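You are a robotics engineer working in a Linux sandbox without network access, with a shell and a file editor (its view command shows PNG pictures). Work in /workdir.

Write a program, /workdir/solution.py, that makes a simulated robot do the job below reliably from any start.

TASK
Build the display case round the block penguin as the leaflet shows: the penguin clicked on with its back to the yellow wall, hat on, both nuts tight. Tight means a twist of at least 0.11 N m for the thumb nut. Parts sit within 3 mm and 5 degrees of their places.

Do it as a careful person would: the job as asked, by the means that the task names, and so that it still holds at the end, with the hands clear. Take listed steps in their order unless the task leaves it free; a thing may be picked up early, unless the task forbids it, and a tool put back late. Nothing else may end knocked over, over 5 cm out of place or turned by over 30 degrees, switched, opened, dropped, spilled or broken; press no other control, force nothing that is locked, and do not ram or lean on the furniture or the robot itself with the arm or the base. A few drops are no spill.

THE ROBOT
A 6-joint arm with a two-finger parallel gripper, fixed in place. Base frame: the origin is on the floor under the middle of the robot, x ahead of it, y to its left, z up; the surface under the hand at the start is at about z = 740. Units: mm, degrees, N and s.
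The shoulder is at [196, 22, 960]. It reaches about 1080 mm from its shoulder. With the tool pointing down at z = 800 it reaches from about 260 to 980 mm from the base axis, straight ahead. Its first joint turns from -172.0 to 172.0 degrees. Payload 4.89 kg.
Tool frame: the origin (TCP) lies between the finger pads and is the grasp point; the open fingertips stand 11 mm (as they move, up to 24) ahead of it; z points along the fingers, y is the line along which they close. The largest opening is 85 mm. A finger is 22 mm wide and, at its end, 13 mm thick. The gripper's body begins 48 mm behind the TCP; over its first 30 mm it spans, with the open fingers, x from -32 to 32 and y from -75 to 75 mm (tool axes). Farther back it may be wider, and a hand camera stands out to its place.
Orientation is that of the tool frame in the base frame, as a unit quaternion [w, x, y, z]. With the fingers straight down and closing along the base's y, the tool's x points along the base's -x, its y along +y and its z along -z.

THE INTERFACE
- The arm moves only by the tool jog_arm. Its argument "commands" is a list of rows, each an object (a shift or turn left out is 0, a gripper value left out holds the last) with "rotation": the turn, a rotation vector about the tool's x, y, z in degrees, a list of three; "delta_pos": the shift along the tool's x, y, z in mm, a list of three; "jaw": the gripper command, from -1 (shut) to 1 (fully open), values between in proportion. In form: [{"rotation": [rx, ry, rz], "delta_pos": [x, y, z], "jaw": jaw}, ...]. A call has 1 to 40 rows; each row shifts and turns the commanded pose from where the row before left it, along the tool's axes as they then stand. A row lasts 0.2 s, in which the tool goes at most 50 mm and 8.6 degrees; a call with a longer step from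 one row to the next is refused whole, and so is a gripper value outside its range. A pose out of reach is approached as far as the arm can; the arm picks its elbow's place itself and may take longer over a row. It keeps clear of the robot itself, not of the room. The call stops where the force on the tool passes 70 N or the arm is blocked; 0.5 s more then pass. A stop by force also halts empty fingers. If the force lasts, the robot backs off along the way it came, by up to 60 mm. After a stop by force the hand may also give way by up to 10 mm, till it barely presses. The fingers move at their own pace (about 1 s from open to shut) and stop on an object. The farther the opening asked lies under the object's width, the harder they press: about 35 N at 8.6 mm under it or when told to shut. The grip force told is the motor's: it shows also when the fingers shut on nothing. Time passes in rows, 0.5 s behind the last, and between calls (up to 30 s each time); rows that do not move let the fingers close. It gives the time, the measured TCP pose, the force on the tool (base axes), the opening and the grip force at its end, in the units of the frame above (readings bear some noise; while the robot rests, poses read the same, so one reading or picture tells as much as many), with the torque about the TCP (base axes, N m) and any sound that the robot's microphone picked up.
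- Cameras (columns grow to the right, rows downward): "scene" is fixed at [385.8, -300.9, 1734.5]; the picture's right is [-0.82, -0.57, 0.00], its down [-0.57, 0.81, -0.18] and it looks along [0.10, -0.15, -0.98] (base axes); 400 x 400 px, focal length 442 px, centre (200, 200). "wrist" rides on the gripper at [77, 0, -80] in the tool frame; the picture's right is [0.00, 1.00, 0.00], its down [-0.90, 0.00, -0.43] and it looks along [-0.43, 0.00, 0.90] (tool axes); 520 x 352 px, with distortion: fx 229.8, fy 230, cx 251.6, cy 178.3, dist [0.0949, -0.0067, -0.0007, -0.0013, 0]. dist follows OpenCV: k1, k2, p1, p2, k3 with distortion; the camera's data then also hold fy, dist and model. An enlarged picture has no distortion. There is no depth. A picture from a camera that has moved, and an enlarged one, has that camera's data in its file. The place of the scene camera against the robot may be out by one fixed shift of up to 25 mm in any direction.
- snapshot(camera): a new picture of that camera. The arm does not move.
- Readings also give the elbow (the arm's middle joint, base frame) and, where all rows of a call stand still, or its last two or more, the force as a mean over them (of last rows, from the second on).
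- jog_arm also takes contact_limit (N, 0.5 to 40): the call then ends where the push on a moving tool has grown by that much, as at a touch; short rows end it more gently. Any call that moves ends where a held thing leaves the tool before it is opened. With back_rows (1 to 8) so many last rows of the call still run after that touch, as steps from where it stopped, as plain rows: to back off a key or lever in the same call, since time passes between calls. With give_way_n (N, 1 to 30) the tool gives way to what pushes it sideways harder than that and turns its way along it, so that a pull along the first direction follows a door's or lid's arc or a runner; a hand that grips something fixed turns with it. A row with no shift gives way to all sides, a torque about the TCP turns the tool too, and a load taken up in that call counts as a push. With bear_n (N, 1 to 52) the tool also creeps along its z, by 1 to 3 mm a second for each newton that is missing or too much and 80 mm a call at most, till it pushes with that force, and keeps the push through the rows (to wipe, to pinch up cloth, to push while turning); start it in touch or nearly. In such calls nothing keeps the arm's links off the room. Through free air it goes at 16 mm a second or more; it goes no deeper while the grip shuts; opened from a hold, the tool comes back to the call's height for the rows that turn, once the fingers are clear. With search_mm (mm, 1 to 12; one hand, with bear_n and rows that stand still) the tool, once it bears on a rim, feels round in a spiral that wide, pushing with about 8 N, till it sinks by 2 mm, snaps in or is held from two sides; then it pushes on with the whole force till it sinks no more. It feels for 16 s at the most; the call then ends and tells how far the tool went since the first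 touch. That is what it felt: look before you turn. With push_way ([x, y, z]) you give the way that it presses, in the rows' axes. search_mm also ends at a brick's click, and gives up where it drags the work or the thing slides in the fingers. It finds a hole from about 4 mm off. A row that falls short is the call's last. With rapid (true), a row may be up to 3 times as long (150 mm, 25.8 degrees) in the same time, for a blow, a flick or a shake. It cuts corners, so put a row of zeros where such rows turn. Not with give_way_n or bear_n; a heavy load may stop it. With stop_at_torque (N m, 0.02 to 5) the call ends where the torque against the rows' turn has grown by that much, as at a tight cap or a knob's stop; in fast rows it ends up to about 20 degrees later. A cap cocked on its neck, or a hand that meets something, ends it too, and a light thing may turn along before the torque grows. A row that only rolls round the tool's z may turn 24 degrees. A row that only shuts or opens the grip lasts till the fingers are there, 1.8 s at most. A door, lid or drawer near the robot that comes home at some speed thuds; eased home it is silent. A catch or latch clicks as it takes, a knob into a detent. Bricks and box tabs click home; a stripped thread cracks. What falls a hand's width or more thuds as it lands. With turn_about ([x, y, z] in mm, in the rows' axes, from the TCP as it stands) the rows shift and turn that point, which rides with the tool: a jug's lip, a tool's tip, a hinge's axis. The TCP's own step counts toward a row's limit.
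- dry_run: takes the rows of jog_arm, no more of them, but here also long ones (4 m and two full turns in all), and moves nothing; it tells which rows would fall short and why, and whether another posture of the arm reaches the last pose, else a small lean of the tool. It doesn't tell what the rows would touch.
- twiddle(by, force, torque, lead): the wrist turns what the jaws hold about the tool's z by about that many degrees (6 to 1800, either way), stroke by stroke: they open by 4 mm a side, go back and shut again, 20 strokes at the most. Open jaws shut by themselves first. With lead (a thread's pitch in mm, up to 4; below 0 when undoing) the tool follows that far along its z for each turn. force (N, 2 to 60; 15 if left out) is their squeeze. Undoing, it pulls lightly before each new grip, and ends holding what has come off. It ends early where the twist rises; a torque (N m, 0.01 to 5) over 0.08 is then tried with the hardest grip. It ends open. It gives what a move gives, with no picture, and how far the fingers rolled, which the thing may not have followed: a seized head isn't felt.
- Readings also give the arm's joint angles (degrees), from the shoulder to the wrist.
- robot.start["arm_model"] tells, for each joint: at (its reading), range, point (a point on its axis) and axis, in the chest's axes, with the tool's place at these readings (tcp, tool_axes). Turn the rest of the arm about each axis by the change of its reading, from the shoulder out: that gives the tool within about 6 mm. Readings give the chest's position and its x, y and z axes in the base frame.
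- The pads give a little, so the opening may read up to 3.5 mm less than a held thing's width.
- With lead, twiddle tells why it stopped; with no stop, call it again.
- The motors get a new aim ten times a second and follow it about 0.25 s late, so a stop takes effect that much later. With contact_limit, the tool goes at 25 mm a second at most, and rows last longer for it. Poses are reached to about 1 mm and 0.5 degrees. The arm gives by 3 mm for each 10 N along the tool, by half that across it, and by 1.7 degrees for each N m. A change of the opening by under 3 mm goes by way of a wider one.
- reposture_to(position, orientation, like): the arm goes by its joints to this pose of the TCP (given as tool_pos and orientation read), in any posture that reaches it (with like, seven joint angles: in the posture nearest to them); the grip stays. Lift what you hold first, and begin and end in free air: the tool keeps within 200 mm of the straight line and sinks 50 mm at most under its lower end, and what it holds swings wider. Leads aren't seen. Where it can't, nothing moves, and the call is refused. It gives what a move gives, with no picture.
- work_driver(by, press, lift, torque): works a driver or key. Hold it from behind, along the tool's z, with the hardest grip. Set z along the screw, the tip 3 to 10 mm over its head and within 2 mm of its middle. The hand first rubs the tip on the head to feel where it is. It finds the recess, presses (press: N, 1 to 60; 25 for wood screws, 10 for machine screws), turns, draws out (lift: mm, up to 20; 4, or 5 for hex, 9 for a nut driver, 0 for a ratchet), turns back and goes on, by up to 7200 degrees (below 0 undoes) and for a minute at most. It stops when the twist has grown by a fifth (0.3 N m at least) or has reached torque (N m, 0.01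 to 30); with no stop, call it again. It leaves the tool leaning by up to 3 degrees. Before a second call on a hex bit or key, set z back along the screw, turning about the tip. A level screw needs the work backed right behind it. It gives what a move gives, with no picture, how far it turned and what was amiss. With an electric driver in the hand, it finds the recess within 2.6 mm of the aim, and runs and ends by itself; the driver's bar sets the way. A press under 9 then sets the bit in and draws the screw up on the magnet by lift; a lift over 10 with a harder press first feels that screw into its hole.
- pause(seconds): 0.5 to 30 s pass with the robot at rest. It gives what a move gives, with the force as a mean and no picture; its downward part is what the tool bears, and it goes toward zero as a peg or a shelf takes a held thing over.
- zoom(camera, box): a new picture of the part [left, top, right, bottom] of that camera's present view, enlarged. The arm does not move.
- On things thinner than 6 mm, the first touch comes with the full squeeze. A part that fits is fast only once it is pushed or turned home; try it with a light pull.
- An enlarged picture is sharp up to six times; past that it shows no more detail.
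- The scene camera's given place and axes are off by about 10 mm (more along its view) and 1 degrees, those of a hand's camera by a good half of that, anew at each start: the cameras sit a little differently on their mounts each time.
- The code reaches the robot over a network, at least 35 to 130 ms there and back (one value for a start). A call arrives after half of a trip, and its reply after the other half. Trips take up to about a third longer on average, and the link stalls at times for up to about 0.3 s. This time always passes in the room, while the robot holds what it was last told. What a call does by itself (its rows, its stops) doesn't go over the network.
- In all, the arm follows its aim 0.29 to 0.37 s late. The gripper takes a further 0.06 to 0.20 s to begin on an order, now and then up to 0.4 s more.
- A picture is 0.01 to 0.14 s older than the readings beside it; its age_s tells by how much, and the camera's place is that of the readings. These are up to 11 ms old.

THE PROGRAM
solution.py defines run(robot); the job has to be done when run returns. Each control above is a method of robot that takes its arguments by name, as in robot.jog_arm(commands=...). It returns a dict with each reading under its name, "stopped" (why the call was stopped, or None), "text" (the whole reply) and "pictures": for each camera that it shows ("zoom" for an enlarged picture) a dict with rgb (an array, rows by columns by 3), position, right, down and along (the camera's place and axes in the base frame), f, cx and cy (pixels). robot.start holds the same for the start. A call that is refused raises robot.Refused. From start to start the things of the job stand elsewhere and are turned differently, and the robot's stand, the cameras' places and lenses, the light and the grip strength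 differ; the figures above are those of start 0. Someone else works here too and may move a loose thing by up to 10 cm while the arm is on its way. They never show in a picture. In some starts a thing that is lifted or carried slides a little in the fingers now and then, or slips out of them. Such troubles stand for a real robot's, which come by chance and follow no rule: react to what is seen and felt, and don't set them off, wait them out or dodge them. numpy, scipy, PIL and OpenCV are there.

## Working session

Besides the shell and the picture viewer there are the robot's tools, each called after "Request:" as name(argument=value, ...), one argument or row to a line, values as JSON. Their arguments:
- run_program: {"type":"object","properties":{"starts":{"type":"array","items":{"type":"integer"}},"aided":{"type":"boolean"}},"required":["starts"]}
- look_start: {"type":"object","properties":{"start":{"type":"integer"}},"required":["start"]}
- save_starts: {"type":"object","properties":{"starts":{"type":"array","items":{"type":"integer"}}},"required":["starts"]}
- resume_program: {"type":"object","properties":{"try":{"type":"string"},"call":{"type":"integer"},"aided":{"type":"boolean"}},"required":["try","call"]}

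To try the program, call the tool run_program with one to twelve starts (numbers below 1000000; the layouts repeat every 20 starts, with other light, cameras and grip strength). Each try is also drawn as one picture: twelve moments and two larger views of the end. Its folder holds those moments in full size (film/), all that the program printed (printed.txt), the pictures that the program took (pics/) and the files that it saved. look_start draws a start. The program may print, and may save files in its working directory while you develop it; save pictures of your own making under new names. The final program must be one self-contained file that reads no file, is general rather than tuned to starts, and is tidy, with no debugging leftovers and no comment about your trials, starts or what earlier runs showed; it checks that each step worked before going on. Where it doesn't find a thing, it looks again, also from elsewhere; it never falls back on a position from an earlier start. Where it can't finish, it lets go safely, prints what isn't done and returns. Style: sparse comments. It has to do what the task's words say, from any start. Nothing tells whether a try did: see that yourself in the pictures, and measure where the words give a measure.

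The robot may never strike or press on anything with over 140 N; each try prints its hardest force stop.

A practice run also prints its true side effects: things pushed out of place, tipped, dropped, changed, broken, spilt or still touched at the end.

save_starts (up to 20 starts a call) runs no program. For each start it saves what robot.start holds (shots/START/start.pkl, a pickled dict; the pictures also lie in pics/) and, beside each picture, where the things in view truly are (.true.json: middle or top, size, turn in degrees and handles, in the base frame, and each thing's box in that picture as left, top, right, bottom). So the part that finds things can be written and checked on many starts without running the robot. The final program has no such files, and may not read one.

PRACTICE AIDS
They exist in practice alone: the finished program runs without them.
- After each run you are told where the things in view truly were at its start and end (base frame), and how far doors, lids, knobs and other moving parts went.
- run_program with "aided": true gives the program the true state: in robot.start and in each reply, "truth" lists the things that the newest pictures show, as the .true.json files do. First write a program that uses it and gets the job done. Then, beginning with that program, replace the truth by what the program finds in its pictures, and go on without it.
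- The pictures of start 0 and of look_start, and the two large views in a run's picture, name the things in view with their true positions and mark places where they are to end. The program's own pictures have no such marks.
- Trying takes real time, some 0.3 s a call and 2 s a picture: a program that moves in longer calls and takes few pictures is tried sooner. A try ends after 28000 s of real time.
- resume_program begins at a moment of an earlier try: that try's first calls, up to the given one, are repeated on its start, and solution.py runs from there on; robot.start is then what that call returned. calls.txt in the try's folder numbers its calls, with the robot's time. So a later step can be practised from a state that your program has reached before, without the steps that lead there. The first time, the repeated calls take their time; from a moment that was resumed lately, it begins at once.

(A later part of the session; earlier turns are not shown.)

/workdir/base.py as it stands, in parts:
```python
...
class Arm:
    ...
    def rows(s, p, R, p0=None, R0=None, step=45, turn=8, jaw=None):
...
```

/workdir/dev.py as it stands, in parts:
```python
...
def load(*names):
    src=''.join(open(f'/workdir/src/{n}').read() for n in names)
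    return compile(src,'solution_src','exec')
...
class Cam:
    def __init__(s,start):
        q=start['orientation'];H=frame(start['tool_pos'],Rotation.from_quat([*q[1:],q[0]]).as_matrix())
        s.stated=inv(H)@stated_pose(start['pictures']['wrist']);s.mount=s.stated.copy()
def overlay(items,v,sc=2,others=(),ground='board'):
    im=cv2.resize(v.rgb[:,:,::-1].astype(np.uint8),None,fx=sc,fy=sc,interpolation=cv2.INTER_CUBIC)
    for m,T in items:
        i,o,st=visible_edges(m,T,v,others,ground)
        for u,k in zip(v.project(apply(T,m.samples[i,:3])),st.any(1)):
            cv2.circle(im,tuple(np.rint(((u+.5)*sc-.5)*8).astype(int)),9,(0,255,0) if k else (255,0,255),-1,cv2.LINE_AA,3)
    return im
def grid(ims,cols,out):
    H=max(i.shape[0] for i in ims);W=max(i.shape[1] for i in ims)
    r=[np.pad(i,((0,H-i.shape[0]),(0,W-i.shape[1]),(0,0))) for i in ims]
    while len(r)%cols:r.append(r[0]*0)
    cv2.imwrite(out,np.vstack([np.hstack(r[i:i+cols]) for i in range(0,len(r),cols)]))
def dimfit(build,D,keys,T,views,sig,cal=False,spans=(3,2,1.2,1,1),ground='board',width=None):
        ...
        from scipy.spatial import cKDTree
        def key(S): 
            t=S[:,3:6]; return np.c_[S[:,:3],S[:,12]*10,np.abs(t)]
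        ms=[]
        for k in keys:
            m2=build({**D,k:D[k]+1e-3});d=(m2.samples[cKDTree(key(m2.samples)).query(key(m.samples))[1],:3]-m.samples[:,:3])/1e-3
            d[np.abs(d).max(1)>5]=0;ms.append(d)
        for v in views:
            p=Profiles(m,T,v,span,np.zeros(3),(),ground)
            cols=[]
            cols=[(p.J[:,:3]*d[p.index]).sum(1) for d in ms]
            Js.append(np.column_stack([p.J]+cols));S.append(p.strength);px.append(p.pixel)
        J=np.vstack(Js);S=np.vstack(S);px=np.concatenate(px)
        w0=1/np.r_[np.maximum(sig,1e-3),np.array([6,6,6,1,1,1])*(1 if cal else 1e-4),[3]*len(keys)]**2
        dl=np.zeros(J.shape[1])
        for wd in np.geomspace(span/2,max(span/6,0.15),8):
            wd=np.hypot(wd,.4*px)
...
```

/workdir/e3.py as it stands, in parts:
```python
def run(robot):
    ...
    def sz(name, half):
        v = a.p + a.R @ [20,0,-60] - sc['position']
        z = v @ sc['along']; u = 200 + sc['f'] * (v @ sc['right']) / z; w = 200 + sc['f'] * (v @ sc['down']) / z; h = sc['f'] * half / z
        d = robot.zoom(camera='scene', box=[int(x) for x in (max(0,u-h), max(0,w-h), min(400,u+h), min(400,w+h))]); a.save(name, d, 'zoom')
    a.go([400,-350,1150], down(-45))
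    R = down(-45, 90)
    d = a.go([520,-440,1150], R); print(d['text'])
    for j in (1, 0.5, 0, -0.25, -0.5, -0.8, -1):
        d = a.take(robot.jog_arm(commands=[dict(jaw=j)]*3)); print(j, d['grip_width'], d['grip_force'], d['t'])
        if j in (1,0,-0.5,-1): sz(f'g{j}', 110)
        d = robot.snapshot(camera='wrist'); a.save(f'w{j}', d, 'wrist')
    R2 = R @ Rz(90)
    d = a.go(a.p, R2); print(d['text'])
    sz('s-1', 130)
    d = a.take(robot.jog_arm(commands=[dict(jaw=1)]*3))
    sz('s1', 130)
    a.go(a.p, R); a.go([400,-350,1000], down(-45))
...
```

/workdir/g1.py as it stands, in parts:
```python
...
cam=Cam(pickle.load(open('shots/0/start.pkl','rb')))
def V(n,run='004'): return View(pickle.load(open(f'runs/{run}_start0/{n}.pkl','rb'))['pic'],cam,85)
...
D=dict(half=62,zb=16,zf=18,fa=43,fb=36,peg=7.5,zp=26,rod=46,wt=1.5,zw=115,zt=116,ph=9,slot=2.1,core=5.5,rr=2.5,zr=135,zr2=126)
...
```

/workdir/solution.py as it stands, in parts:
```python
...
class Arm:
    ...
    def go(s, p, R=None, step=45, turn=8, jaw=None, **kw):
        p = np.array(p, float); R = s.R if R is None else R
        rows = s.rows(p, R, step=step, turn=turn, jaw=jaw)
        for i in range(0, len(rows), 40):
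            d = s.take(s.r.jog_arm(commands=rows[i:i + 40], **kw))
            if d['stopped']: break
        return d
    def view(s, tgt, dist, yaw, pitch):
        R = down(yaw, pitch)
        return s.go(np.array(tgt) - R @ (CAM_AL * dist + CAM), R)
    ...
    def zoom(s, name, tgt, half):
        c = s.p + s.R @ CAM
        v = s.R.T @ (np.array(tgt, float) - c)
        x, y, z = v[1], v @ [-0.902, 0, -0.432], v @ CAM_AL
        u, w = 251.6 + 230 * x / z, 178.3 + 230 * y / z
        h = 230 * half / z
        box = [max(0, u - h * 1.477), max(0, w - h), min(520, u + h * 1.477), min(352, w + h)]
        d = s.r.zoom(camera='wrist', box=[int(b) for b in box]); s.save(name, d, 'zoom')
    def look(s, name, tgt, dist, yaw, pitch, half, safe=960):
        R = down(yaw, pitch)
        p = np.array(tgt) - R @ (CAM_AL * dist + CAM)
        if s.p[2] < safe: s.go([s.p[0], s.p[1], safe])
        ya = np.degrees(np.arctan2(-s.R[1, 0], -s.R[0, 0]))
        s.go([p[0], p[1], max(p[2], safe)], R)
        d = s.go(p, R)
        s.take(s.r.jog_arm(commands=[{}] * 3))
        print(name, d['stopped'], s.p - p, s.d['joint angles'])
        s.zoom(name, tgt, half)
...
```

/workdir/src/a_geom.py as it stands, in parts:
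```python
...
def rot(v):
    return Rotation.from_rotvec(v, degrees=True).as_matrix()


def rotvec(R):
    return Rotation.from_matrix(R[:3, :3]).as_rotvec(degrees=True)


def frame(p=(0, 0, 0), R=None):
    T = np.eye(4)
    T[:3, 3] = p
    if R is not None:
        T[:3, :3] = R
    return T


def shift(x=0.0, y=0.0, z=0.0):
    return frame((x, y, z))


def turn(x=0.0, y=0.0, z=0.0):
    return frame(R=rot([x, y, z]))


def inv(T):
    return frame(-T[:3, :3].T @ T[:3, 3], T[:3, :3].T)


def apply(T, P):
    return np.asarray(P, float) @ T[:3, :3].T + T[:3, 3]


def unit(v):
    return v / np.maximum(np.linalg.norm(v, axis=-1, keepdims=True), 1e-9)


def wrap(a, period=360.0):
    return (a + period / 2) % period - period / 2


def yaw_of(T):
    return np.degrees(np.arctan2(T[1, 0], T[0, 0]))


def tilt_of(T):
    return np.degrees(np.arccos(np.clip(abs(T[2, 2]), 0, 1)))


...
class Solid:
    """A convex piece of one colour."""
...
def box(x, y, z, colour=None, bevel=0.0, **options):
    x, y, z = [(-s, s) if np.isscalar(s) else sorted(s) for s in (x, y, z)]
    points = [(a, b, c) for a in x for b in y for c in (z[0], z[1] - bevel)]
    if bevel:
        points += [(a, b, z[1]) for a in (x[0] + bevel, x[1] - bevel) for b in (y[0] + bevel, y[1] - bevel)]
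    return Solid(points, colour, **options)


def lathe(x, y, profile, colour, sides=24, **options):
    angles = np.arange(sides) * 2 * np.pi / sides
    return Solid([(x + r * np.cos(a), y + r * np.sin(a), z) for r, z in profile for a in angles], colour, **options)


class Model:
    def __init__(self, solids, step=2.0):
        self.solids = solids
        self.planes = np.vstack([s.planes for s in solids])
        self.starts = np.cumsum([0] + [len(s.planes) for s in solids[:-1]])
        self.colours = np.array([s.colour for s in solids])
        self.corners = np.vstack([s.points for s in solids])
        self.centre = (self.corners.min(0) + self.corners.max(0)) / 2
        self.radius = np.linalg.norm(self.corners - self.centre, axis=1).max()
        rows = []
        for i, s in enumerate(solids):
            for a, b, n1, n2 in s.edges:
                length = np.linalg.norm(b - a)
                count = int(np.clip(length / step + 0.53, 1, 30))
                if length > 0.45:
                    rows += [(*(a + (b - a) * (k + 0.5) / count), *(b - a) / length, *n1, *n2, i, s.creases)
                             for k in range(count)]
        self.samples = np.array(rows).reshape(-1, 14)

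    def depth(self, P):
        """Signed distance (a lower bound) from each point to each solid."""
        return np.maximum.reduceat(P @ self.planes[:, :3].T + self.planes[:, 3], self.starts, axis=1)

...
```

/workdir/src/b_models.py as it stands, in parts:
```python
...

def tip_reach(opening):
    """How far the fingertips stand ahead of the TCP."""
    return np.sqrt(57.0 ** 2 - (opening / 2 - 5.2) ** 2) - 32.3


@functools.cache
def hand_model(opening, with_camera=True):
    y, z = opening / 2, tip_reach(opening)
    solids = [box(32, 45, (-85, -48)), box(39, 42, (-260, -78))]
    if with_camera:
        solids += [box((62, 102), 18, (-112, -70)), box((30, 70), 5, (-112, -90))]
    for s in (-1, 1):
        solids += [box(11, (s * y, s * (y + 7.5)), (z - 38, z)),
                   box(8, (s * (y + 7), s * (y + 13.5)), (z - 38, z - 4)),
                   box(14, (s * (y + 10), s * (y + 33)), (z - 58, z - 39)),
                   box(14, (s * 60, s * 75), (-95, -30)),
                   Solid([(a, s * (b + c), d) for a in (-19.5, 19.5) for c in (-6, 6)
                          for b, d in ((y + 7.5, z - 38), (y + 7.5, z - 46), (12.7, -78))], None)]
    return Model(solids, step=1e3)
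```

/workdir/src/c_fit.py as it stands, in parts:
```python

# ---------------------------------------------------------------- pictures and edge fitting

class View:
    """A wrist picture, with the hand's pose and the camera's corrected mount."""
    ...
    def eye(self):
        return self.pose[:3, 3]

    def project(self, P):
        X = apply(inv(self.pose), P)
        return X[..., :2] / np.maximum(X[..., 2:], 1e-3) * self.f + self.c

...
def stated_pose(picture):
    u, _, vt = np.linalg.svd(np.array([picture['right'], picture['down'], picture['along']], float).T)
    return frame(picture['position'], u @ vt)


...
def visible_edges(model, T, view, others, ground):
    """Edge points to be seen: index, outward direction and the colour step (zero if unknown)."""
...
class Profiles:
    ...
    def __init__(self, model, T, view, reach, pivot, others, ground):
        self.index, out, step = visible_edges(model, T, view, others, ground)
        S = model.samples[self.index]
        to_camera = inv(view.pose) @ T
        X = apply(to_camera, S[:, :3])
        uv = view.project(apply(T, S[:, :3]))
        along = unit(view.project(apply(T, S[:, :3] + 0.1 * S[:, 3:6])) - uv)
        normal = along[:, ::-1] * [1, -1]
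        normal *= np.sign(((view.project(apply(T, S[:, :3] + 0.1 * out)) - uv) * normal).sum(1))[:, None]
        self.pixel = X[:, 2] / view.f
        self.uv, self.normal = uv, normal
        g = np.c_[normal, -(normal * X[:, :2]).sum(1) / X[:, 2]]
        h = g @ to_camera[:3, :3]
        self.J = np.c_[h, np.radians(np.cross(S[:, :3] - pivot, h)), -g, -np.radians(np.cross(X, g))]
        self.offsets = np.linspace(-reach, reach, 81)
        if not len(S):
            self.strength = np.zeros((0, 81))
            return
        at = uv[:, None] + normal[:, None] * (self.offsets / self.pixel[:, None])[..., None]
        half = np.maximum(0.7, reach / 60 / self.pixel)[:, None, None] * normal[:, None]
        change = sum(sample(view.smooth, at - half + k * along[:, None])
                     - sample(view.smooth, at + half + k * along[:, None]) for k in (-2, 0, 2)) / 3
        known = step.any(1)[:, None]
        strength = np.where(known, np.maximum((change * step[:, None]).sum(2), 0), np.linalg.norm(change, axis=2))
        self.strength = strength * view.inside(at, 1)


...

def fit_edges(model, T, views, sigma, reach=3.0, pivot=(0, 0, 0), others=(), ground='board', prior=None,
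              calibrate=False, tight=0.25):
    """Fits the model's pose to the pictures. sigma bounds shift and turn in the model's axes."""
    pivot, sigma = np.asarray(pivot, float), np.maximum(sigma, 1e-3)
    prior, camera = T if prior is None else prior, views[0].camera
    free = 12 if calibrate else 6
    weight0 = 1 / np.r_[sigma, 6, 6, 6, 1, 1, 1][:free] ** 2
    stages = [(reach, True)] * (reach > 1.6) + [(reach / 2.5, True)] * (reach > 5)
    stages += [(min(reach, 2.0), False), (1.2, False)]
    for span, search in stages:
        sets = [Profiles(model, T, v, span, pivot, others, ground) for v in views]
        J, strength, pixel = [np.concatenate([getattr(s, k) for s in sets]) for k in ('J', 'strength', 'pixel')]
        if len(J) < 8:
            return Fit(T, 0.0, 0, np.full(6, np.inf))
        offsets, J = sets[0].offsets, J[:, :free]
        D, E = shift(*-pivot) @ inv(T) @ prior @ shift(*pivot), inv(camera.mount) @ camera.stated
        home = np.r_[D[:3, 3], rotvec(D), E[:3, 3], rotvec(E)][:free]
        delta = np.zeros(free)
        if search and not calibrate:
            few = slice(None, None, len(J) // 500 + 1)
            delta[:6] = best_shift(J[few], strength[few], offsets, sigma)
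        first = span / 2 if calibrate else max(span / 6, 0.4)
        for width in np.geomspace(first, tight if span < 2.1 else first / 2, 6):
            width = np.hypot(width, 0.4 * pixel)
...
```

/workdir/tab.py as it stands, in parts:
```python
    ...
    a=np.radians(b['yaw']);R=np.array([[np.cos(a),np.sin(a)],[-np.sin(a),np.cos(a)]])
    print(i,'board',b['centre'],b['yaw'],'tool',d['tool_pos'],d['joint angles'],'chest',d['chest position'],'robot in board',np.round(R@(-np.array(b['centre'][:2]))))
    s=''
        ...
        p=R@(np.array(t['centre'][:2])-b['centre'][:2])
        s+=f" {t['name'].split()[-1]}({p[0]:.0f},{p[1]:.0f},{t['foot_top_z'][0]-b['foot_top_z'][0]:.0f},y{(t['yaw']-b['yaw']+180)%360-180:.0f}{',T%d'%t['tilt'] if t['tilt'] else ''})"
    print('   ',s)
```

View /workdir/v/a.png

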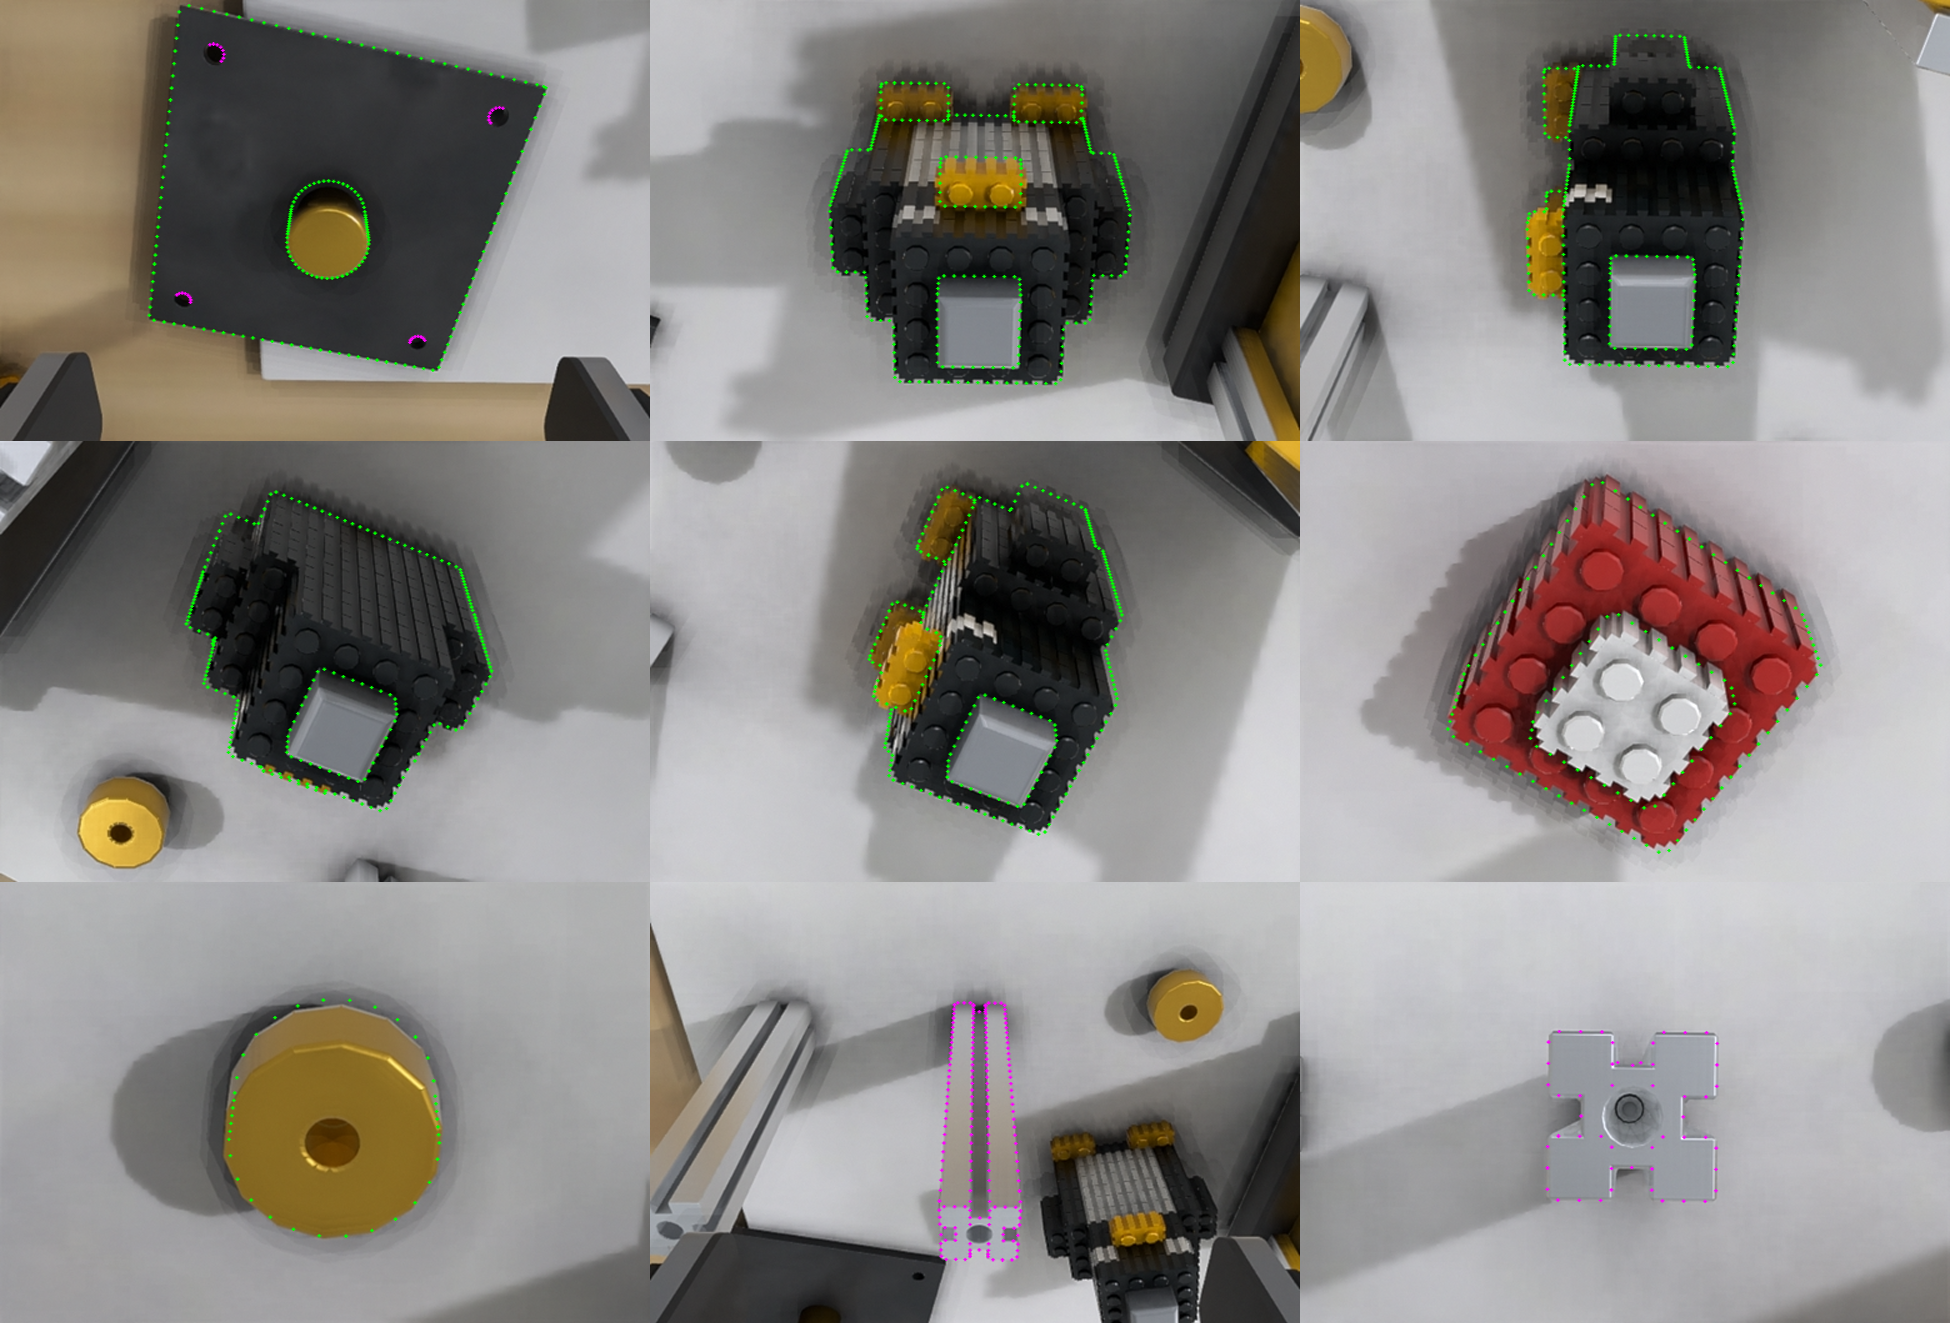

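```bash
cd /workdir; export OMP_NUM_THREADS=1; python3 - <<'E'
s=open('src/a_geom.py').read()
s=s.replace("""        self.samples = np.array(rows).reshape(-1, 14)
""","""        rows = np.array(rows).reshape(-1, 14)
        own = rows[:, 12].astype(int)
        merged = (self.depth(rows[:, :3]) < 0.02) & (self.colours == self.colours[own][:, None])
        self.samples = rows[merged.sum(1) < 2]
""")
open('src/a_geom.py','w').write(s)
E
cat > g3.py <<'E'
from g1 import *
cam.mount=pickle.load(open('mount0.pkl','rb'))
def rack(D): return Model([box(D['l'],(y+s*D['g'],y+s*D['o']),(0,D['h']),'wood') for y in(-D['p'],0,D['p']) for s in(-1,1)])
vs=[V('pane0'),V('pane1')]
Dr,Tr=dimfit(rack,dict(l=42,g=2.2,o=12,h=20,p=55),['l','g','o','h','p'],frame([501,-436,747],rot([0,0,-135]))@shift(-200,-55),vs,[2,2,0,0,0,2],spans=(4,3,2,1.5,1))
pane=Model([box(40,1.5,(0,99),'pane',creases=True)])
it=[(rack(Dr),Tr)]
for y in(-55,0,55):
    f=fit_edges(pane,Tr@shift(0,y,0),vs,[2,.5,.3,2,.3,.5],reach=5)
    d=inv(Tr)@f.T;print(d[:3,3],rotvec(d),f.share,f.count);it.append((pane,f.T))
grid([overlay(it,v,1.8) for v in vs],2,'v/a.png')
E
time python3 g3.py
```

```text
n 747 med 0.033 T [ 604.72 -255.91  747.  ] -135.19 0.0 cam [ 0.03 -1.1   9.54] [-0.15 -0.18 -0.49] sd [0.07 0.05 0.   0.   0.   0.06 0.   0.   0.   0.   0.   0.  ]
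{'l': (44.82, 0.07), 'g': (2.42, 0.09), 'o': (11.73, 0.07), 'h': (19.81, 0.17), 'p': (55.16, 0.07)}
[  0.07 -55.25   0.3 ] [-1.47  0.04  0.06] 0.8529411764705882 290
[ 0.14  0.32 -0.01] [-0.96  0.06  0.51] 0.6153846153846154 128
[ 0.07 55.29 -0.03] [-1.49  0.11  0.13] 0.5959183673469388 146
real	0m3.721s
user	0m2.957s
sys	0m0.384s
```

View /workdir/v/a.png

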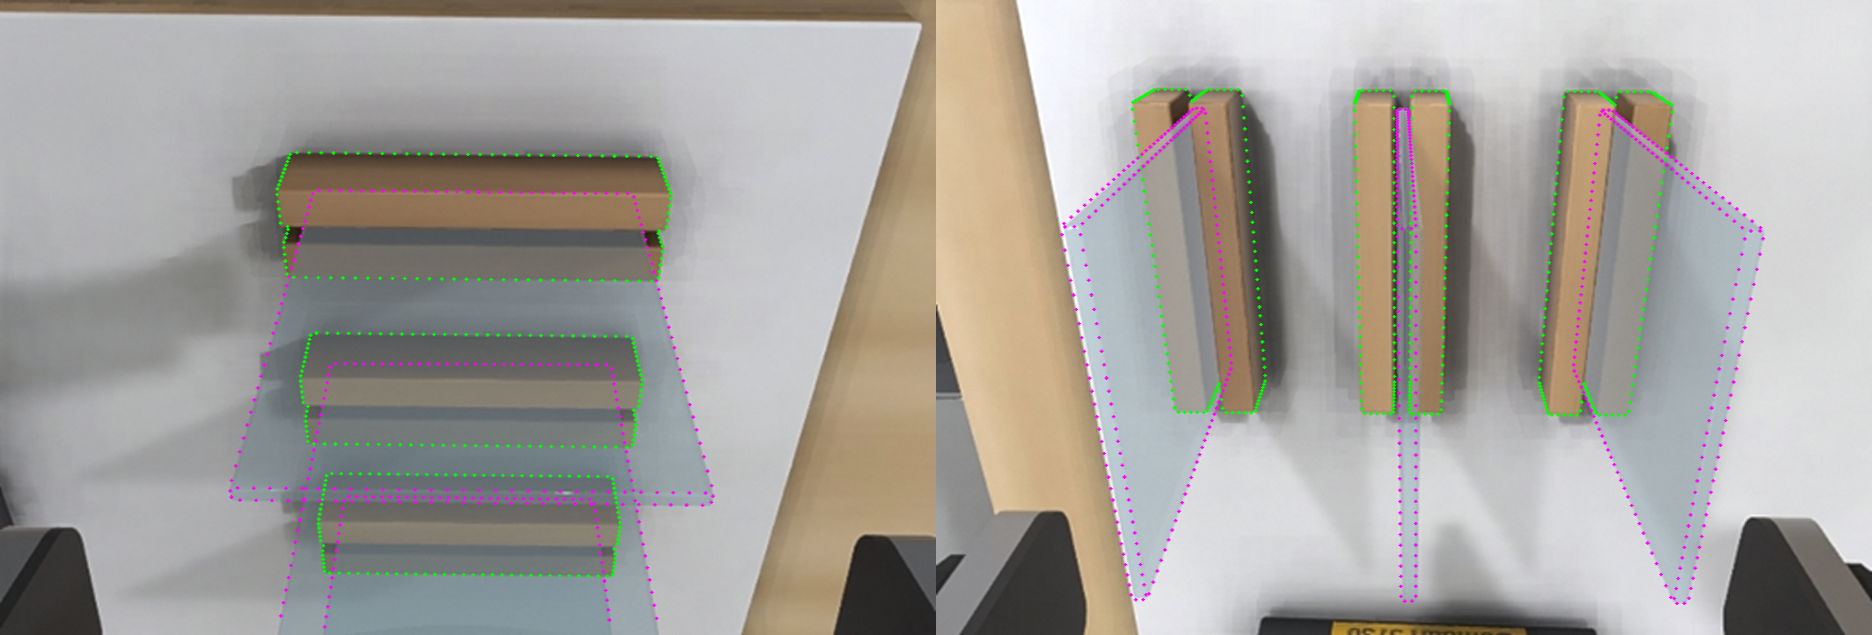

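```bash
cd /workdir; python3 - <<'E'
s=open('src/b_models.py').read()
i=s.index('def tip_reach')
new='''def post_solids(x=0.0, y=0.0, z=0.0):
    return [box((x + a * 2.13, x + a * 8.9), (y + b * 2.13, y + b * 8.9), (z, z + 100), 'metal', creases=True)
            for a in (-1, 1) for b in (-1, 1)] + [
        box((x - 5.42, x + 5.42), (y - 5.42, y + 5.42), (z, z + 99.99), 'metal', creases=True)]


def rod(x, y, top):
    return lathe(x, y, [(2.4, BASE), (2.4, top - 1.5), (1.4, top)], 'metal', 12, creases=True)


# The plinth's origin is the middle of its underside; the yellow wall is on its +y side.
CORNER, BASE, FLOOR, POST_TOP, ROD_TOP = 46.0, 20.0, 24.0, 120.0, 135.4
HEAD, LID_THICK, PEG = 66.0, 5.0, 9.5
PLINTH = Model([box(61.7, 61.7, (0, BASE), 'dark', 0.6), box(44, 36.6, (BASE, FLOOR), 'floor'),
                box(36.6, 44, (BASE, FLOOR - 0.01), 'floor'),
                box(7.75, 7.75, (FLOOR, FLOOR + PEG), 'peg', 1.3, creases=True),
                box(40, (CORNER - 1.5, CORNER + 1.5), (BASE, 119), 'gold')]
               + [s for x in (-CORNER, CORNER)
                  for s in (*post_solids(x, CORNER, BASE), rod(x, CORNER, 126), rod(x, -CORNER, ROD_TOP))], 2.5)
PENGUIN = Model([box(24.7, 16.7, (0, 42), 'dark'), box(16.7, 16.7, (41, HEAD + 0.2), 'dark'),
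                 box(7.75, 7.75, (HEAD + 0.2, HEAD + PEG), 'peg', 1.3), box(8.6, (-24.7, -16.7), (48, 54), 'gold'),
                 box(15.5, (-16.8, -16.7), (6, 40), 'white', edges=False)]
                + [s for a in (-1, 1) for s in (box((a * 7.4, a * 24.6), (-24.7, -16.7), (0, 6), 'gold'),
                                                box((a * 24, a * 32.7), 8.7, (12, 36), 'dark'))], 1.5)
HAT = Model([box(16.5, 16.5, (0, 18), 'red'), box(8.6, 8.6, (18, 24), 'white')], 1.0)
POST = Model(post_solids(), 1.5)
PANE = Model([box(40, 1.5, (0, 99), 'pane', creases=True)])
LID = Model([box(58, 58, (0, LID_THICK), 'dark'), lathe(0, 0, [(12.9, LID_THICK), (12.9, 25)], 'dark', edges=False),
             lathe(0, 0, [(13, 25), (13, 26), (12, 27)], 'gold')])
NUT = Model([lathe(0, 0, [(11.3, 0), (11.3, 13.5), (10.8, 14)], 'gold', 32),
             lathe(0, 0, [(2.6, 14), (2.6, 14.05)], 'hole', 16)], 1.0)

# The work board's origin is the middle of its top; +y points away from the robot, to the leaflet.
BOARD_THICK, BOARD_HALF = 8.0, np.array([300.0, 155.0])
SLOTS, PINS = [(-200, -110), (-200, -55), (-200, 0)], [(190, -100), (260, -100)]
PLATE = Model([box(*BOARD_HALF, (-BOARD_THICK, 0), 'board')], 8.0)
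RACKS = Model([box((x - 44.8, x + 44.8), (y + s * 2.4, y + s * 11.8), (0, 20), 'wood')
               for x, y in SLOTS for s in (-1, 1)], 3.0)
KEEP_OUT = Model([box(2000, 2000, (-100, -BOARD_THICK)), box(*BOARD_HALF, (-BOARD_THICK, 0)),
                  box((345, 700), 400, (-BOARD_THICK, 45)),
                  Solid([(x, y, z) for x in (-340, 350) for y, z in ((180, -8), (315, 262), (450, 262), (450, -8))],
                        None)], 1e3)


'''
s=s[:i]+new+s[i:]
open('src/b_models.py','w').write(s)
s=open('src/a_geom.py').read()
s=s.replace('''    def depth(self, P):''','''    @functools.cache
    def surface(self, spacing):
        """Points spread over the outside, with the normal and the colour at each."""
        rng = np.random.default_rng(0)
        points, normals, colours = [], [], []
        for s in self.solids:
            corners, facing = s.facets
            area = np.linalg.norm(np.cross(corners[:, 1] - corners[:, 0], corners[:, 2] - corners[:, 0]), axis=1) / 2
            count = int(area.sum() / spacing ** 2) + 1
            which = np.searchsorted(np.cumsum(area), (np.arange(count) + 0.5) / count * area.sum())
            points.append((corners[which] * rng.dirichlet([1, 1, 1], count)[..., None]).sum(1))
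            normals.append(facing[which])
            colours += [s.colour] * count
        points, normals = np.vstack(points), np.vstack(normals)
        outside = self.depth(points + 0.1 * normals).min(1) > 0
        return points[outside], normals[outside], np.array(colours)[outside]

    @functools.cached_property
    def skin(self):
        """Points along the edges and over the faces, for clearance checks."""
        along = [np.linspace(a, b, int(np.linalg.norm(b - a) / 4) + 2) for s in self.solids for a, b, _, _ in s.edges]
        return np.vstack(along + [self.surface(7.0)[0]])

    def depth(self, P):''')
open('src/a_geom.py','w').write(s)
s=open('src/c_fit.py').read()
s=s.replace('''        h = g @ to_camera[:3, :3]
        self.J = np.c_[h, np.radians(np.cross(S[:, :3] - pivot, h)), -g, -np.radians(np.cross(X, g))]
''','''        h = g @ (to_camera @ pivot)[:3, :3]
        self.J = np.c_[h, np.radians(np.cross(apply(inv(pivot), S[:, :3]), h)), -g, -np.radians(np.cross(X, g))]
''')
s=s.replace("pivot=(0, 0, 0), others","pivot=np.eye(4), others")
s=s.replace("sigma bounds shift and turn in the model's axes.","sigma bounds shift and turn in the pivot's axes.")
s=s.replace("    pivot, sigma = np.asarray(pivot, float), np.maximum(sigma, 1e-3)\n","    sigma = np.maximum(sigma, 1e-3)\n")
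s=s.replace("shift(*-pivot)","inv(pivot)").replace("shift(*pivot)","pivot")
open('src/c_fit.py','w').write(s)
s=open('dev.py').read()
s=s.replace("span,np.zeros(3),","span,np.eye(4),")
open('dev.py','w').write(s)
E
cat > src/e_arm.py <<'E'


# ---------------------------------------------------------------- the arm and its camera

DOWN = frame(R=np.diag([-1.0, 1.0, -1.0]))
WRIST_RANGE = 163.0


class Failed(Exception):
    pass


def facing(p, heading, pitch=0.0):
    """The hand pointing down with its camera looking along heading; pitch raises the view."""
    return shift(*p) @ turn(z=heading) @ DOWN @ turn(y=-pitch)


def raised(T, dz):
    return shift(z=dz) @ T


def split_turn(T):
    """The hand's heading, and its lean from straight down as a rotation vector."""
    axis = np.cross([0, 0, -1], T[:3, 2])
    lean = unit(axis) * np.degrees(np.arctan2(np.linalg.norm(axis), -T[2, 2]))
    return yaw_of(rot(-lean) @ T[:3, :3] @ DOWN[:3, :3]), lean


class Arm:
    def __init__(self, robot):
        self.robot = robot
        self.read(robot.start)
        self.aim = self.at.copy()
        model = robot.start['arm_model']
        self.pivot = np.array(model['point'][0][:2])
        self.side = (np.array(model['tcp'][:2]) - self.pivot) @ model['axis'][1][:2]

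    def read(self, reply):
        w, x, y, z = reply['orientation']
        self.at = frame(reply['tool_pos'], Rotation.from_quat([x, y, z, w]).as_matrix())
        self.opening, self.squeeze = reply['grip_width'], reply['grip_force']
        self.force = np.array(reply.get('mean force', reply['force']))
        self.reply, self.stopped = reply, reply['stopped']
        return reply

    def shoulder_angle(self, T):
        x, y = apply(T, [0, 0, -240])[:2] - self.pivot
        return np.degrees(np.arctan2(y, x) - np.arcsin(np.clip(self.side / np.hypot(x, y), -1, 1)))

    def wrist_angle(self, T):
        return wrap(self.shoulder_angle(T) - split_turn(T)[0])

    def reaches(self, T):
        wrist = apply(T, [0, 0, -240])
        return abs(self.wrist_angle(T)) < WRIST_RANGE and 300 < np.hypot(*wrist[:2]) < 940

    def rows(self, poses, step, jaw=None):
        rows, now = [], self.aim
        for goal in poses:
            ends = [(T[:3, 3], self.shoulder_angle(T) - self.wrist_angle(T), split_turn(T)[1]) for T in (now, goal)]
            (p0, h0, l0), (p1, h1, l1) = ends
            count = int(max(np.linalg.norm(p1 - p0) / step, (abs(h1 - h0) + np.linalg.norm(l1 - l0)) / 8.2)) + 1
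            for k in np.arange(1, count + 1) / count:
                T = frame(p0 + k * (p1 - p0), rot(l0 + k * (l1 - l0))) @ turn(z=h0 + k * (h1 - h0)) @ DOWN
                D, now = inv(now) @ T, T
                rows.append(dict(delta_pos=D[:3, 3].tolist(), rotation=rotvec(D).tolist()))
        if jaw is not None and rows:
            rows[0]['jaw'] = float(np.clip(jaw / 42.5 - 1, -1, 1))
        return rows

    def move(self, *poses, step=45.0, settle=2, jaw=None, **options):
        """Goes through the poses; False if the arm was stopped on the way."""
        rows = self.rows(poses, step, jaw) + [{}] * settle
        for i in range(0, len(rows), 40):
            self.read(self.robot.jog_arm(commands=rows[i:i + 40], **options))
            if self.stopped:
                break
        self.aim = self.at.copy() if self.stopped or 'bear_n' in options else poses[-1].copy()
        return not self.stopped

    def grip(self, opening):
        self.read(self.robot.jog_arm(commands=[dict(jaw=float(np.clip(opening / 42.5 - 1, -1, 1)))] + [{}] * 2))


class Camera:
    def __init__(self, robot, arm):
        self.robot, self.arm = robot, arm
        self.lens = robot.start['pictures']['wrist']
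        self.stated = inv(arm.at) @ stated_pose(self.lens)
        self.mount = self.stated.copy()

    def pose_for(self, target, distance, heading, pitch=0.0):
        """The hand's pose that puts the target on the camera's axis."""
        T = facing((0, 0, 0), heading, pitch)
        return shift(*(target - apply(T @ self.mount, [0, 0, distance]))) @ T

    def shoot(self, points, margin=6.0):
        """An enlarged picture that takes in these points."""
        lens = self.lens
        height, width = lens['rgb'].shape[:2]
        X = apply(inv(self.arm.at @ self.mount), points)
        X[:, 2] = np.maximum(X[:, 2], 20)
        xy = X[:, :2] / X[:, 2:]
        r2 = np.minimum((xy ** 2).sum(1, keepdims=True), 2)
        uv = xy * (1 + lens['dist'][0] * r2 + lens['dist'][1] * r2 ** 2) * lens['f'] + [lens['cx'], lens['cy']]
        pad = margin * lens['f'] / X[:, 2:]
        size = np.array([width, height], float)
        low, high = np.clip((uv - pad).min(0), 0, size), np.clip((uv + pad).max(0), 0, size)
        half = size / 2 * np.clip(((high - low) / size).max(), 1 / 6, 0.96)
        middle = np.clip((low + high) / 2, half, size - half)
        reply = self.robot.zoom(camera='wrist', box=[int(round(v)) for v in (*(middle - half), *(middle + half))])
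        return View(reply['pictures']['zoom'], self, self.arm.opening)
E
cat > dbg.py <<'E'


# ======== debug hooks
import pickle, time
np.set_printoptions(precision=2, suppress=True, linewidth=200)
DBG = dict(n=0, views=0, truth=None, t=0)
def P6(T):
    return 'p=%s r=%s' % (T[:3, 3], rotvec(T))
def note(*a):
    print('[%3d %.0fs]' % (DBG.get('calls', 0), DBG['t']), *a)
def _overlay(m, T, v, others, ground, text):
    im = cv2.resize(v.rgb[:, :, ::-1].astype(np.uint8), None, fx=1.5, fy=1.5, interpolation=cv2.INTER_CUBIC)
    i, o, st = visible_edges(m, T, v, others, ground)
    for u, k in zip(v.project(apply(T, m.samples[i, :3])), st.any(1)):
        cv2.circle(im, tuple(np.rint(((u + .5) * 1.5 - .5) * 8).astype(int)), 7, (0, 255, 0) if k else (255, 0, 255), -1, cv2.LINE_AA, 3)
    cv2.putText(im, text, (3, im.shape[0] - 6), 0, 0.5, (0, 0, 255), 1)
    return im
_fit = fit_edges
def fit_edges(model, T, views, sigma, reach=3.0, pivot=np.eye(4), others=(), ground='board', **kw):
    f = _fit(model, T, views, sigma, reach, pivot, others, ground, **kw)
    name = ([k for k, v in globals().items() if v is model] + ['model'])[0]
    DBG['n'] += 1
    D = inv(pivot) @ inv(T) @ f.T @ pivot
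    note('fit%03d' % DBG['n'], name, 'views', [getattr(v, 'id', 0) for v in views], 'share %.2f n %d' % (f.share, f.count), 'd', np.r_[D[:3, 3], rotvec(D)], 'at', f.T[:3, 3], 'yaw %.2f tilt %.2f' % (yaw_of(f.T), tilt_of(f.T)))
    cv2.imwrite('f%03d_%s.jpg' % (DBG['n'], name), _overlay(model, f.T, views[-1], others, ground, '%s %.2f %d' % (name, f.share, f.count)), [1, 88])
    return f
_shoot = Camera.shoot
def shoot(self, *a, **k):
    v = _shoot(self, *a, **k)
    DBG['views'] += 1; v.id = DBG['views']
    pickle.dump(dict(rgb=v.rgb.astype(np.uint8), f=v.f, c=v.c, hand=v.hand, opening=v.opening, mount=self.mount, stated=self.stated, at=self.arm.at, truth=DBG['truth']), open('v%03d.pkl' % v.id, 'wb'))
    return v
Camera.shoot = shoot
class Spy:
    def __init__(s, r):
        s.r = r; s.start = r.start; s.Refused = r.Refused; DBG['truth'] = r.start.get('truth'); DBG['calls'] = 0
    def __getattr__(s, k):
        def call(**kw):
            d = getattr(s.r, k)(**kw)
            DBG['calls'] += 1; DBG['t'] = d.get('t', DBG['t'])
            if d.get('truth'): DBG['truth'] = d['truth']
            extra = {a: b for a, b in d.items() if a not in ('stopped', 'text', 't', 'tool_pos', 'orientation', 'force', 'torque', 'grip_width', 'grip_force', 'joint angles', 'elbow', "joints allow a turn about the tool's z of", 'chest position', 'chest axes', 'truth', 'pictures', 'mean force')}
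            opts = {a: b for a, b in kw.items() if a != 'commands'}
            if 'tool_pos' in d and (opts or d['stopped'] or extra or np.linalg.norm(d['force']) > 4):
                note('   ', k, opts, '->', d['stopped'], d['tool_pos'], 'F', d.get('mean force', d['force']), 'M', d['torque'], 'w', d['grip_width'], d['grip_force'], extra or '')
            return d
        return call
_run = run
def run(robot):
    t = time.process_time()
    try:
        _run(Spy(robot))
    finally:
        print('cpu', time.process_time() - t)
E
cat > t1.py <<'E'

def truth(name):
    return [t for t in DBG['truth0'] if t['name'].endswith(name)]
class J:
    def __init__(s, robot):
        s.arm = Arm(robot); s.cam = Camera(robot, s.arm); s.robot = robot; s.placed = []
    def travel(s, goal, low=0, jaw=None):
        a = s.arm; z = 915 + low
        up = raised(a.aim, max(0, z - a.aim[2, 3])); over = raised(goal, max(0, z - goal[2, 3]))
        return a.move(up, over, goal, jaw=jaw, step=35)
    def grasp(s, T, heads, tipz, width):
        Gs = [turn(z=h) @ shift(z=tipz + tip_reach(width)) @ DOWN for h in heads]
        return min(Gs, key=lambda G: abs(s.arm.wrist_angle(T @ G)))
    def pick(s, model, T, G, width, sigma, lift, others=()):
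        a = s.arm
        s.travel(T @ G @ shift(z=-45), 25, jaw=width + 20)
        v = s.cam.shoot(apply(T, model.corners))
        T = fit_edges(model, T, [v], sigma, 4, others=others).T
        a.move(T @ G @ shift(z=-10), T @ G, step=10)
        note('at grasp', P6(inv(T @ G) @ a.at))
        a.grip(0); note('grip', a.opening, a.squeeze, a.force)
        H = inv(a.at) @ T
        a.move(raised(a.aim, lift), step=10); note('lifted', a.opening, a.force)
        return s.inhand(model, H)[0]
    def inhand(s, model, H, extra=np.zeros((0, 3)), ground='board', others=()):
        v = s.cam.shoot(np.vstack([apply(s.arm.at @ H, model.corners), extra]))
        f = fit_edges(model, v.hand @ H, [v], [2, .7, 1.5, 1, 3, 1.5], 3, inv(H) @ shift(z=12), ground=ground, others=others)
        H = inv(v.hand) @ f.T; note('H', P6(H @ DOWN))
        return H, v
    def align(s, H, goal):
        a = s.arm
        a.move(goal @ inv(H), step=10)
        note('align', P6(inv(goal) @ a.at @ H))
    def hover(s, model, H, local, entry, syms=(0,)):
        a = s.arm
        local = min([local @ turn(z=k) for k in syms], key=lambda L: abs(a.wrist_angle(s.P @ L @ inv(H))))
        s.travel(raised(s.P @ local, entry + 8) @ inv(H), H[2, 3])
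        H, v = s.inhand(model, H, apply(s.P, PLINTH.corners) if model is PENGUIN else apply(s.P @ local, [[-20, -20, entry - 20], [20, 20, entry - 20]]), None)
        fit_edges(PLINTH, s.P, [v], [1, 1, 0, 0, 0, 1], 1.5, others=[(model, v.hand @ H)] + s.placed)
        goal = s.P @ local
        s.align(H, raised(goal, entry + 2))
        return H, goal
    def lower(s, H, goal, over, limit, step=4):
        a = s.arm
        a.move(raised(goal, -over) @ inv(H), step=step, contact_limit=limit)
        note('lowered', P6(inv(goal) @ a.at @ H), a.force)
        return (inv(goal) @ a.at @ H)[2, 3]
    def release(s, model, H, goal, width, lift=40):
        a = s.arm
        a.move(raised(a.aim, max(0, a.force[2] * 0.25)), step=3); note('eased', a.force)
        a.grip(width + 12); a.move(raised(a.aim, lift), step=15)
        v = s.cam.shoot(apply(goal, model.corners))
        f = fit_edges(model, goal, [v], [1, 1, 2, 1, 1, 2], 3, others=[(PLINTH, s.P)] + s.placed, ground=None)
        s.placed.append((model, goal))
def run(robot):
    DBG['truth0'] = robot.start['truth']
    j = J(robot); a = j.arm; cam = j.cam
    def T0(t, z=None): return frame([*t['centre'][:2], t['foot_top_z'][0]], rot([0, 0, t['yaw']]))
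    j.P = T0(truth('plinth')[0]); vs = []
    for h, p, d in ((-170, 0, 250), (-90, -25, 230), (-10, 10, 250), (70, -10, 230)):
        j.travel(cam.pose_for(apply(j.P, [0, 0, 60]), d, h, p), 30)
        vs.append(cam.shoot(apply(j.P, PLINTH.corners), 12))
    j.P = fit_edges(PLINTH, j.P, vs, [3, 3, 2, 0, 0, 3], 10, calibrate=True).T
    j.P = fit_edges(PLINTH, j.P, vs, [3, 3, 2, 0, 0, 3], 3, calibrate=True).T
    note('mount', P6(inv(cam.stated) @ cam.mount)); zb = j.P[2, 3]
    def T1(t): return frame([*t['centre'][:2], t['foot_top_z'][0] - 748 + zb], rot([0, 0, t['yaw']]))
    flat = [2, 2, 0, 0, 0, 2]
    T = T1(truth('penguin')[0]) @ shift(y=4)
    H = j.pick(PENGUIN, T, j.grasp(T, [90], 46, 32), 32, flat, 25)
    H, goal = j.hover(PENGUIN, H, shift(z=FLOOR), PEG)
    j.lower(H, goal, 3, 6, 2); j.lower(H, goal, 10, 25, 2)
    j.release(PENGUIN, H, goal, 32, 60)
    T = T1(truth('hat')[0])
    H = j.pick(HAT, T, j.grasp(T, [0, 90, 180, 270], 3, 32), 32, flat, 25)
    H, goal = j.hover(HAT, H, shift(z=FLOOR + HEAD), PEG, (0, 90, 180, 270))
    j.lower(H, goal, 3, 6, 2); j.lower(H, goal, 10, 25, 2)
    j.release(HAT, H, goal, 32)
    for t, x in zip(truth('post'), (-CORNER, CORNER)):
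        T = T1(t)
        H = j.pick(POST, T, j.grasp(T, [0, 90, 180, 270], 75, 18), 18, [1, 1, 0, .5, .5, 2], 45)
        H, goal = j.hover(POST, H, shift(x, -CORNER, BASE), ROD_TOP - BASE, (0, 90, 180, 270))
        z = j.lower(H, goal, -105, 6, 2)
        if z > 110: return
        j.lower(H, goal, 3, 12, 5)
        j.release(POST, H, goal, 18)
    for t, L in zip(truth('pane'), (shift(-CORNER, 0, BASE) @ turn(z=90), shift(CORNER, 0, BASE) @ turn(z=90), shift(0, -CORNER, BASE))):
        T = frame([*t['centre'][:2], zb + 49.5], rot([0, 0, t['yaw']])) @ shift(z=-49.5)
        H = j.pick(PANE, T, j.grasp(T, [0, 180], 77, 3), 3, [1, 1, 0, 1.5, 0, 1], 35)
        H, goal = j.hover(PANE, H, L, 100, (0, 180))
        z = j.lower(H, goal, -90, 6, 2)
        if z > 95:
            a.move(a.aim, settle=3, bear_n=10, search_mm=2); note('searched', P6(inv(goal) @ a.at @ H), a.reply['text'])
        z = j.lower(H, goal, 3, 12, 5)
        if z > 50: return
        j.release(PANE, H, goal, 3)
    T = T1(truth('lid')[0])
    H = j.pick(LID, T, j.grasp(T, [0, 90, 180, 270], 8, 26), 26, flat, 25)
    H, goal = j.hover(LID, H, shift(z=POST_TOP), ROD_TOP - POST_TOP, (0, 90, 180, 270))
    j.lower(H, goal, 3, 8, 2)
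    j.release(LID, H, goal, 26)
    for t, x in zip(truth('nut'), (-CORNER, CORNER)):
        T = T1(t)
        H = j.pick(NUT, T, j.grasp(T, np.arange(0, 360, 15), 2.5, 22), 22, [2, 2, 0, 0, 0, 0], 25)
        H, goal = j.hover(NUT, H, shift(x, -CORNER, POST_TOP + LID_THICK), ROD_TOP - POST_TOP - LID_THICK, np.arange(0, 360, 15))
        j.lower(H, goal, 3, 4, 1)
        for k in range(4):
            a.read(robot.twiddle(by=1080, force=15, torque=0.15, lead=1.0)); a.aim = a.at.copy()
            note(a.reply['text'].replace('\n', '; '), P6(inv(goal) @ a.at @ H))
            if 'twist' in a.reply['text']: break
        j.release(NUT, H, goal, 22)
E
cat src/{a_geom,b_models,c_fit,e_arm}.py t1.py dbg.py > solution.py; python3 -c "import solution"
```

```text
(no output)
```

Request:
run_program(
  starts=[0],
  aided=true,
)

```text
start 0: the program ran to its end; ended at 231 s after 110 calls; force stops 0; side effects: case pane3 is still touched; picture: runs/007_start0/film.png
truly, at the start (base frame, mm): case plinth middle [463.0, -407.0, 815.0], turned 133.0 degrees; corner post middle [296.0, -499.0, 798.0], turned -135.0 degrees; corner post middle [246.0, -548.0, 798.0], turned -135.0 degrees; acrylic pane middle [567.0, -218.0, 797.0], turned -135.0 degrees; acrylic pane middle [606.0, -257.0, 797.0], turned -135.0 degrees; acrylic pane middle [644.0, -296.0, 797.0], turned -135.0 degrees; case lid middle [361.0, -682.0, 761.0], turned -147.0 degrees; block penguin middle [386.0, -505.0, 786.0], turned -123.0 degrees; red bobble hat middle [589.0, -480.0, 760.0], turned 12.0 degrees; thumb nut middle [370.0, -326.0, 747.0], turned 141.0 degrees; thumb nut middle [337.0, -440.0, 755.0], turned -36.0 degrees; case work board middle [501.0, -436.0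, 754.0], turned -135.0 degrees
truly, at the end (base frame, mm): case plinth middle [463.0, -407.0, 815.0], turned 133.0 degrees; corner post middle [528.0, -410.0, 818.0], turned -137.0 degrees; corner post middle [466.0, -342.0, 818.0], turned -137.0 degrees; acrylic pane middle [494.0, -441.0, 817.0], turned 43.0 degrees; acrylic pane middle [432.0, -374.0, 817.0], turned 43.0 degrees; acrylic pane middle [497.0, -377.0, 914.0], turned 133.0 degrees; case lid middle [361.0, -682.0, 761.0], turned -147.0 degrees; block penguin middle [466.0, -404.0, 811.0], turned 133.0 degrees; red bobble hat middle [463.0, -407.0, 851.0], turned 43.0 degrees; thumb nut middle [370.0, -326.0, 747.0], turned 141.0 degrees; thumb nut middle [337.0, -440.0, 755.0], turned -36.0 degrees; case work board middle [501.0, -436.0, 754.0], turned -135.0 degrees; case leaflet middle [748.0, -634.0, 873.0], turned -136.0 degrees
[102 203s] grip 3.2 29.5 [-0.41  0.3   0.01]
[103 204s] lifted 2.8 [-0.33  0.01 -0.15]
[104 204s] fit034 PANE views [30] share 0.93 n 84 d [ 0.12  0.76 -0.12  0.02  0.03 -0.07] at [ 643.9  -295.26  782.3 ] yaw -136.85 tilt 0.44
[104 204s] H p=[  0.32   0.06 101.02] r=[  -0.15   -0.04 -179.79]
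[106 209s] fit035 PANE views [31] share 0.92 n 89 d [-1.36  0.2  -0.46 -0.23 -2.66 -0.1 ] at [ 501.45 -378.95  873.52] yaw 132.78 tilt 2.70
[106 209s] H p=[ -5.16   0.63 100.48] r=[   4.02   -0.41 -179.85]
[106 209s] fit036 PLINTH views [31] share 0.84 n 198 d [-0.04 -0.32  0.   -0.   -0.   -0.07] at [ 463.69 -407.16  746.16] yaw 132.47 tilt 0.00
[107 211s] align p=[-1.4  -0.65 -0.66] r=[0.05 0.69 0.33]
[108 212s]     jog_arm {'contact_limit': 6} -> stopped in row 5: the force on the tool changed by as much as was asked; the commanded pose now lies on the row's line, as far along as the tool got [497.6, -376.0, 965.6] F [0.2, 0.5, 1.2] M [-0.02, 0.0, 0.04] w 2.8 29.4 {'stopped in row 5': "the force on the tool changed by as much as was asked; the commanded pose now lies on the row's line, as far along as the tool got"}
[108 212s] lowered p=[-1.45 -0.48 98.84] r=[0.03 0.44 0.32] [0.2 0.5 1.2]
[109 230s]     jog_arm {'bear_n': 10, 'search_mm': 2} -> None [498.0, -378.4, 964.9] F [1.88, -2.23, 7.5] M [0.31, 0.17, -0.02] w 2.8 29.6 {'the tool went since the first touch': [0.3, -2.0, -0.7]}
[109 230s] searched p=[-1.8   0.51 98.13] r=[-0.16 -0.53 -0.09] t: 229.7
tool_pos: [498.0, -378.4, 964.9]
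orientation: [-0.025, 0.402, 0.915, 0.01]
force: [0.7, 0.3, 7.4]
mean force: [1.88, -2.23, 7.5]
torque: [0.31, 0.17, -0.02]
grip_width: 2.8
grip_force: 29.6
joint angles: [-54.0, 16.0, 0.0, 97.6, 110.6, 90.5, -6.6]
elbow: [133.7, -88.2, 1372.6]
joints allow a turn about the tool's z of: [180.0, -160.0]
the tool went since the first touch: [0.3, -2.0, -0.7]
chest position: [0.1, -0.0, 959.9]
chest axes: [[1.0, 0.0, 0.0001], [0.0, 1.0, -0.0001], [-0.0001, 0.0001, 1.0]]
[110 231s]     jog_arm {'contact_limit': 12} -> stopped in row 3: the force on the tool changed by as much as was asked; the commanded pose now lies on the row's line, as far along as the tool got [499.1, -379.2, 963.4] F [3.1, -3.3, -0.6] M [-0.3, -0.27, -0.02] w 2.8 29.0 {'stopped in row 3': "the force on the tool changed by as much as was asked; the commanded pose now lies on the row's line, as far along as the tool got"}
[110 231s] lowered p=[-5.1   0.2  96.64] r=[-0.17  0.6   0.79] [ 3.1 -3.3 -0.6]
cpu 9.661550166
```

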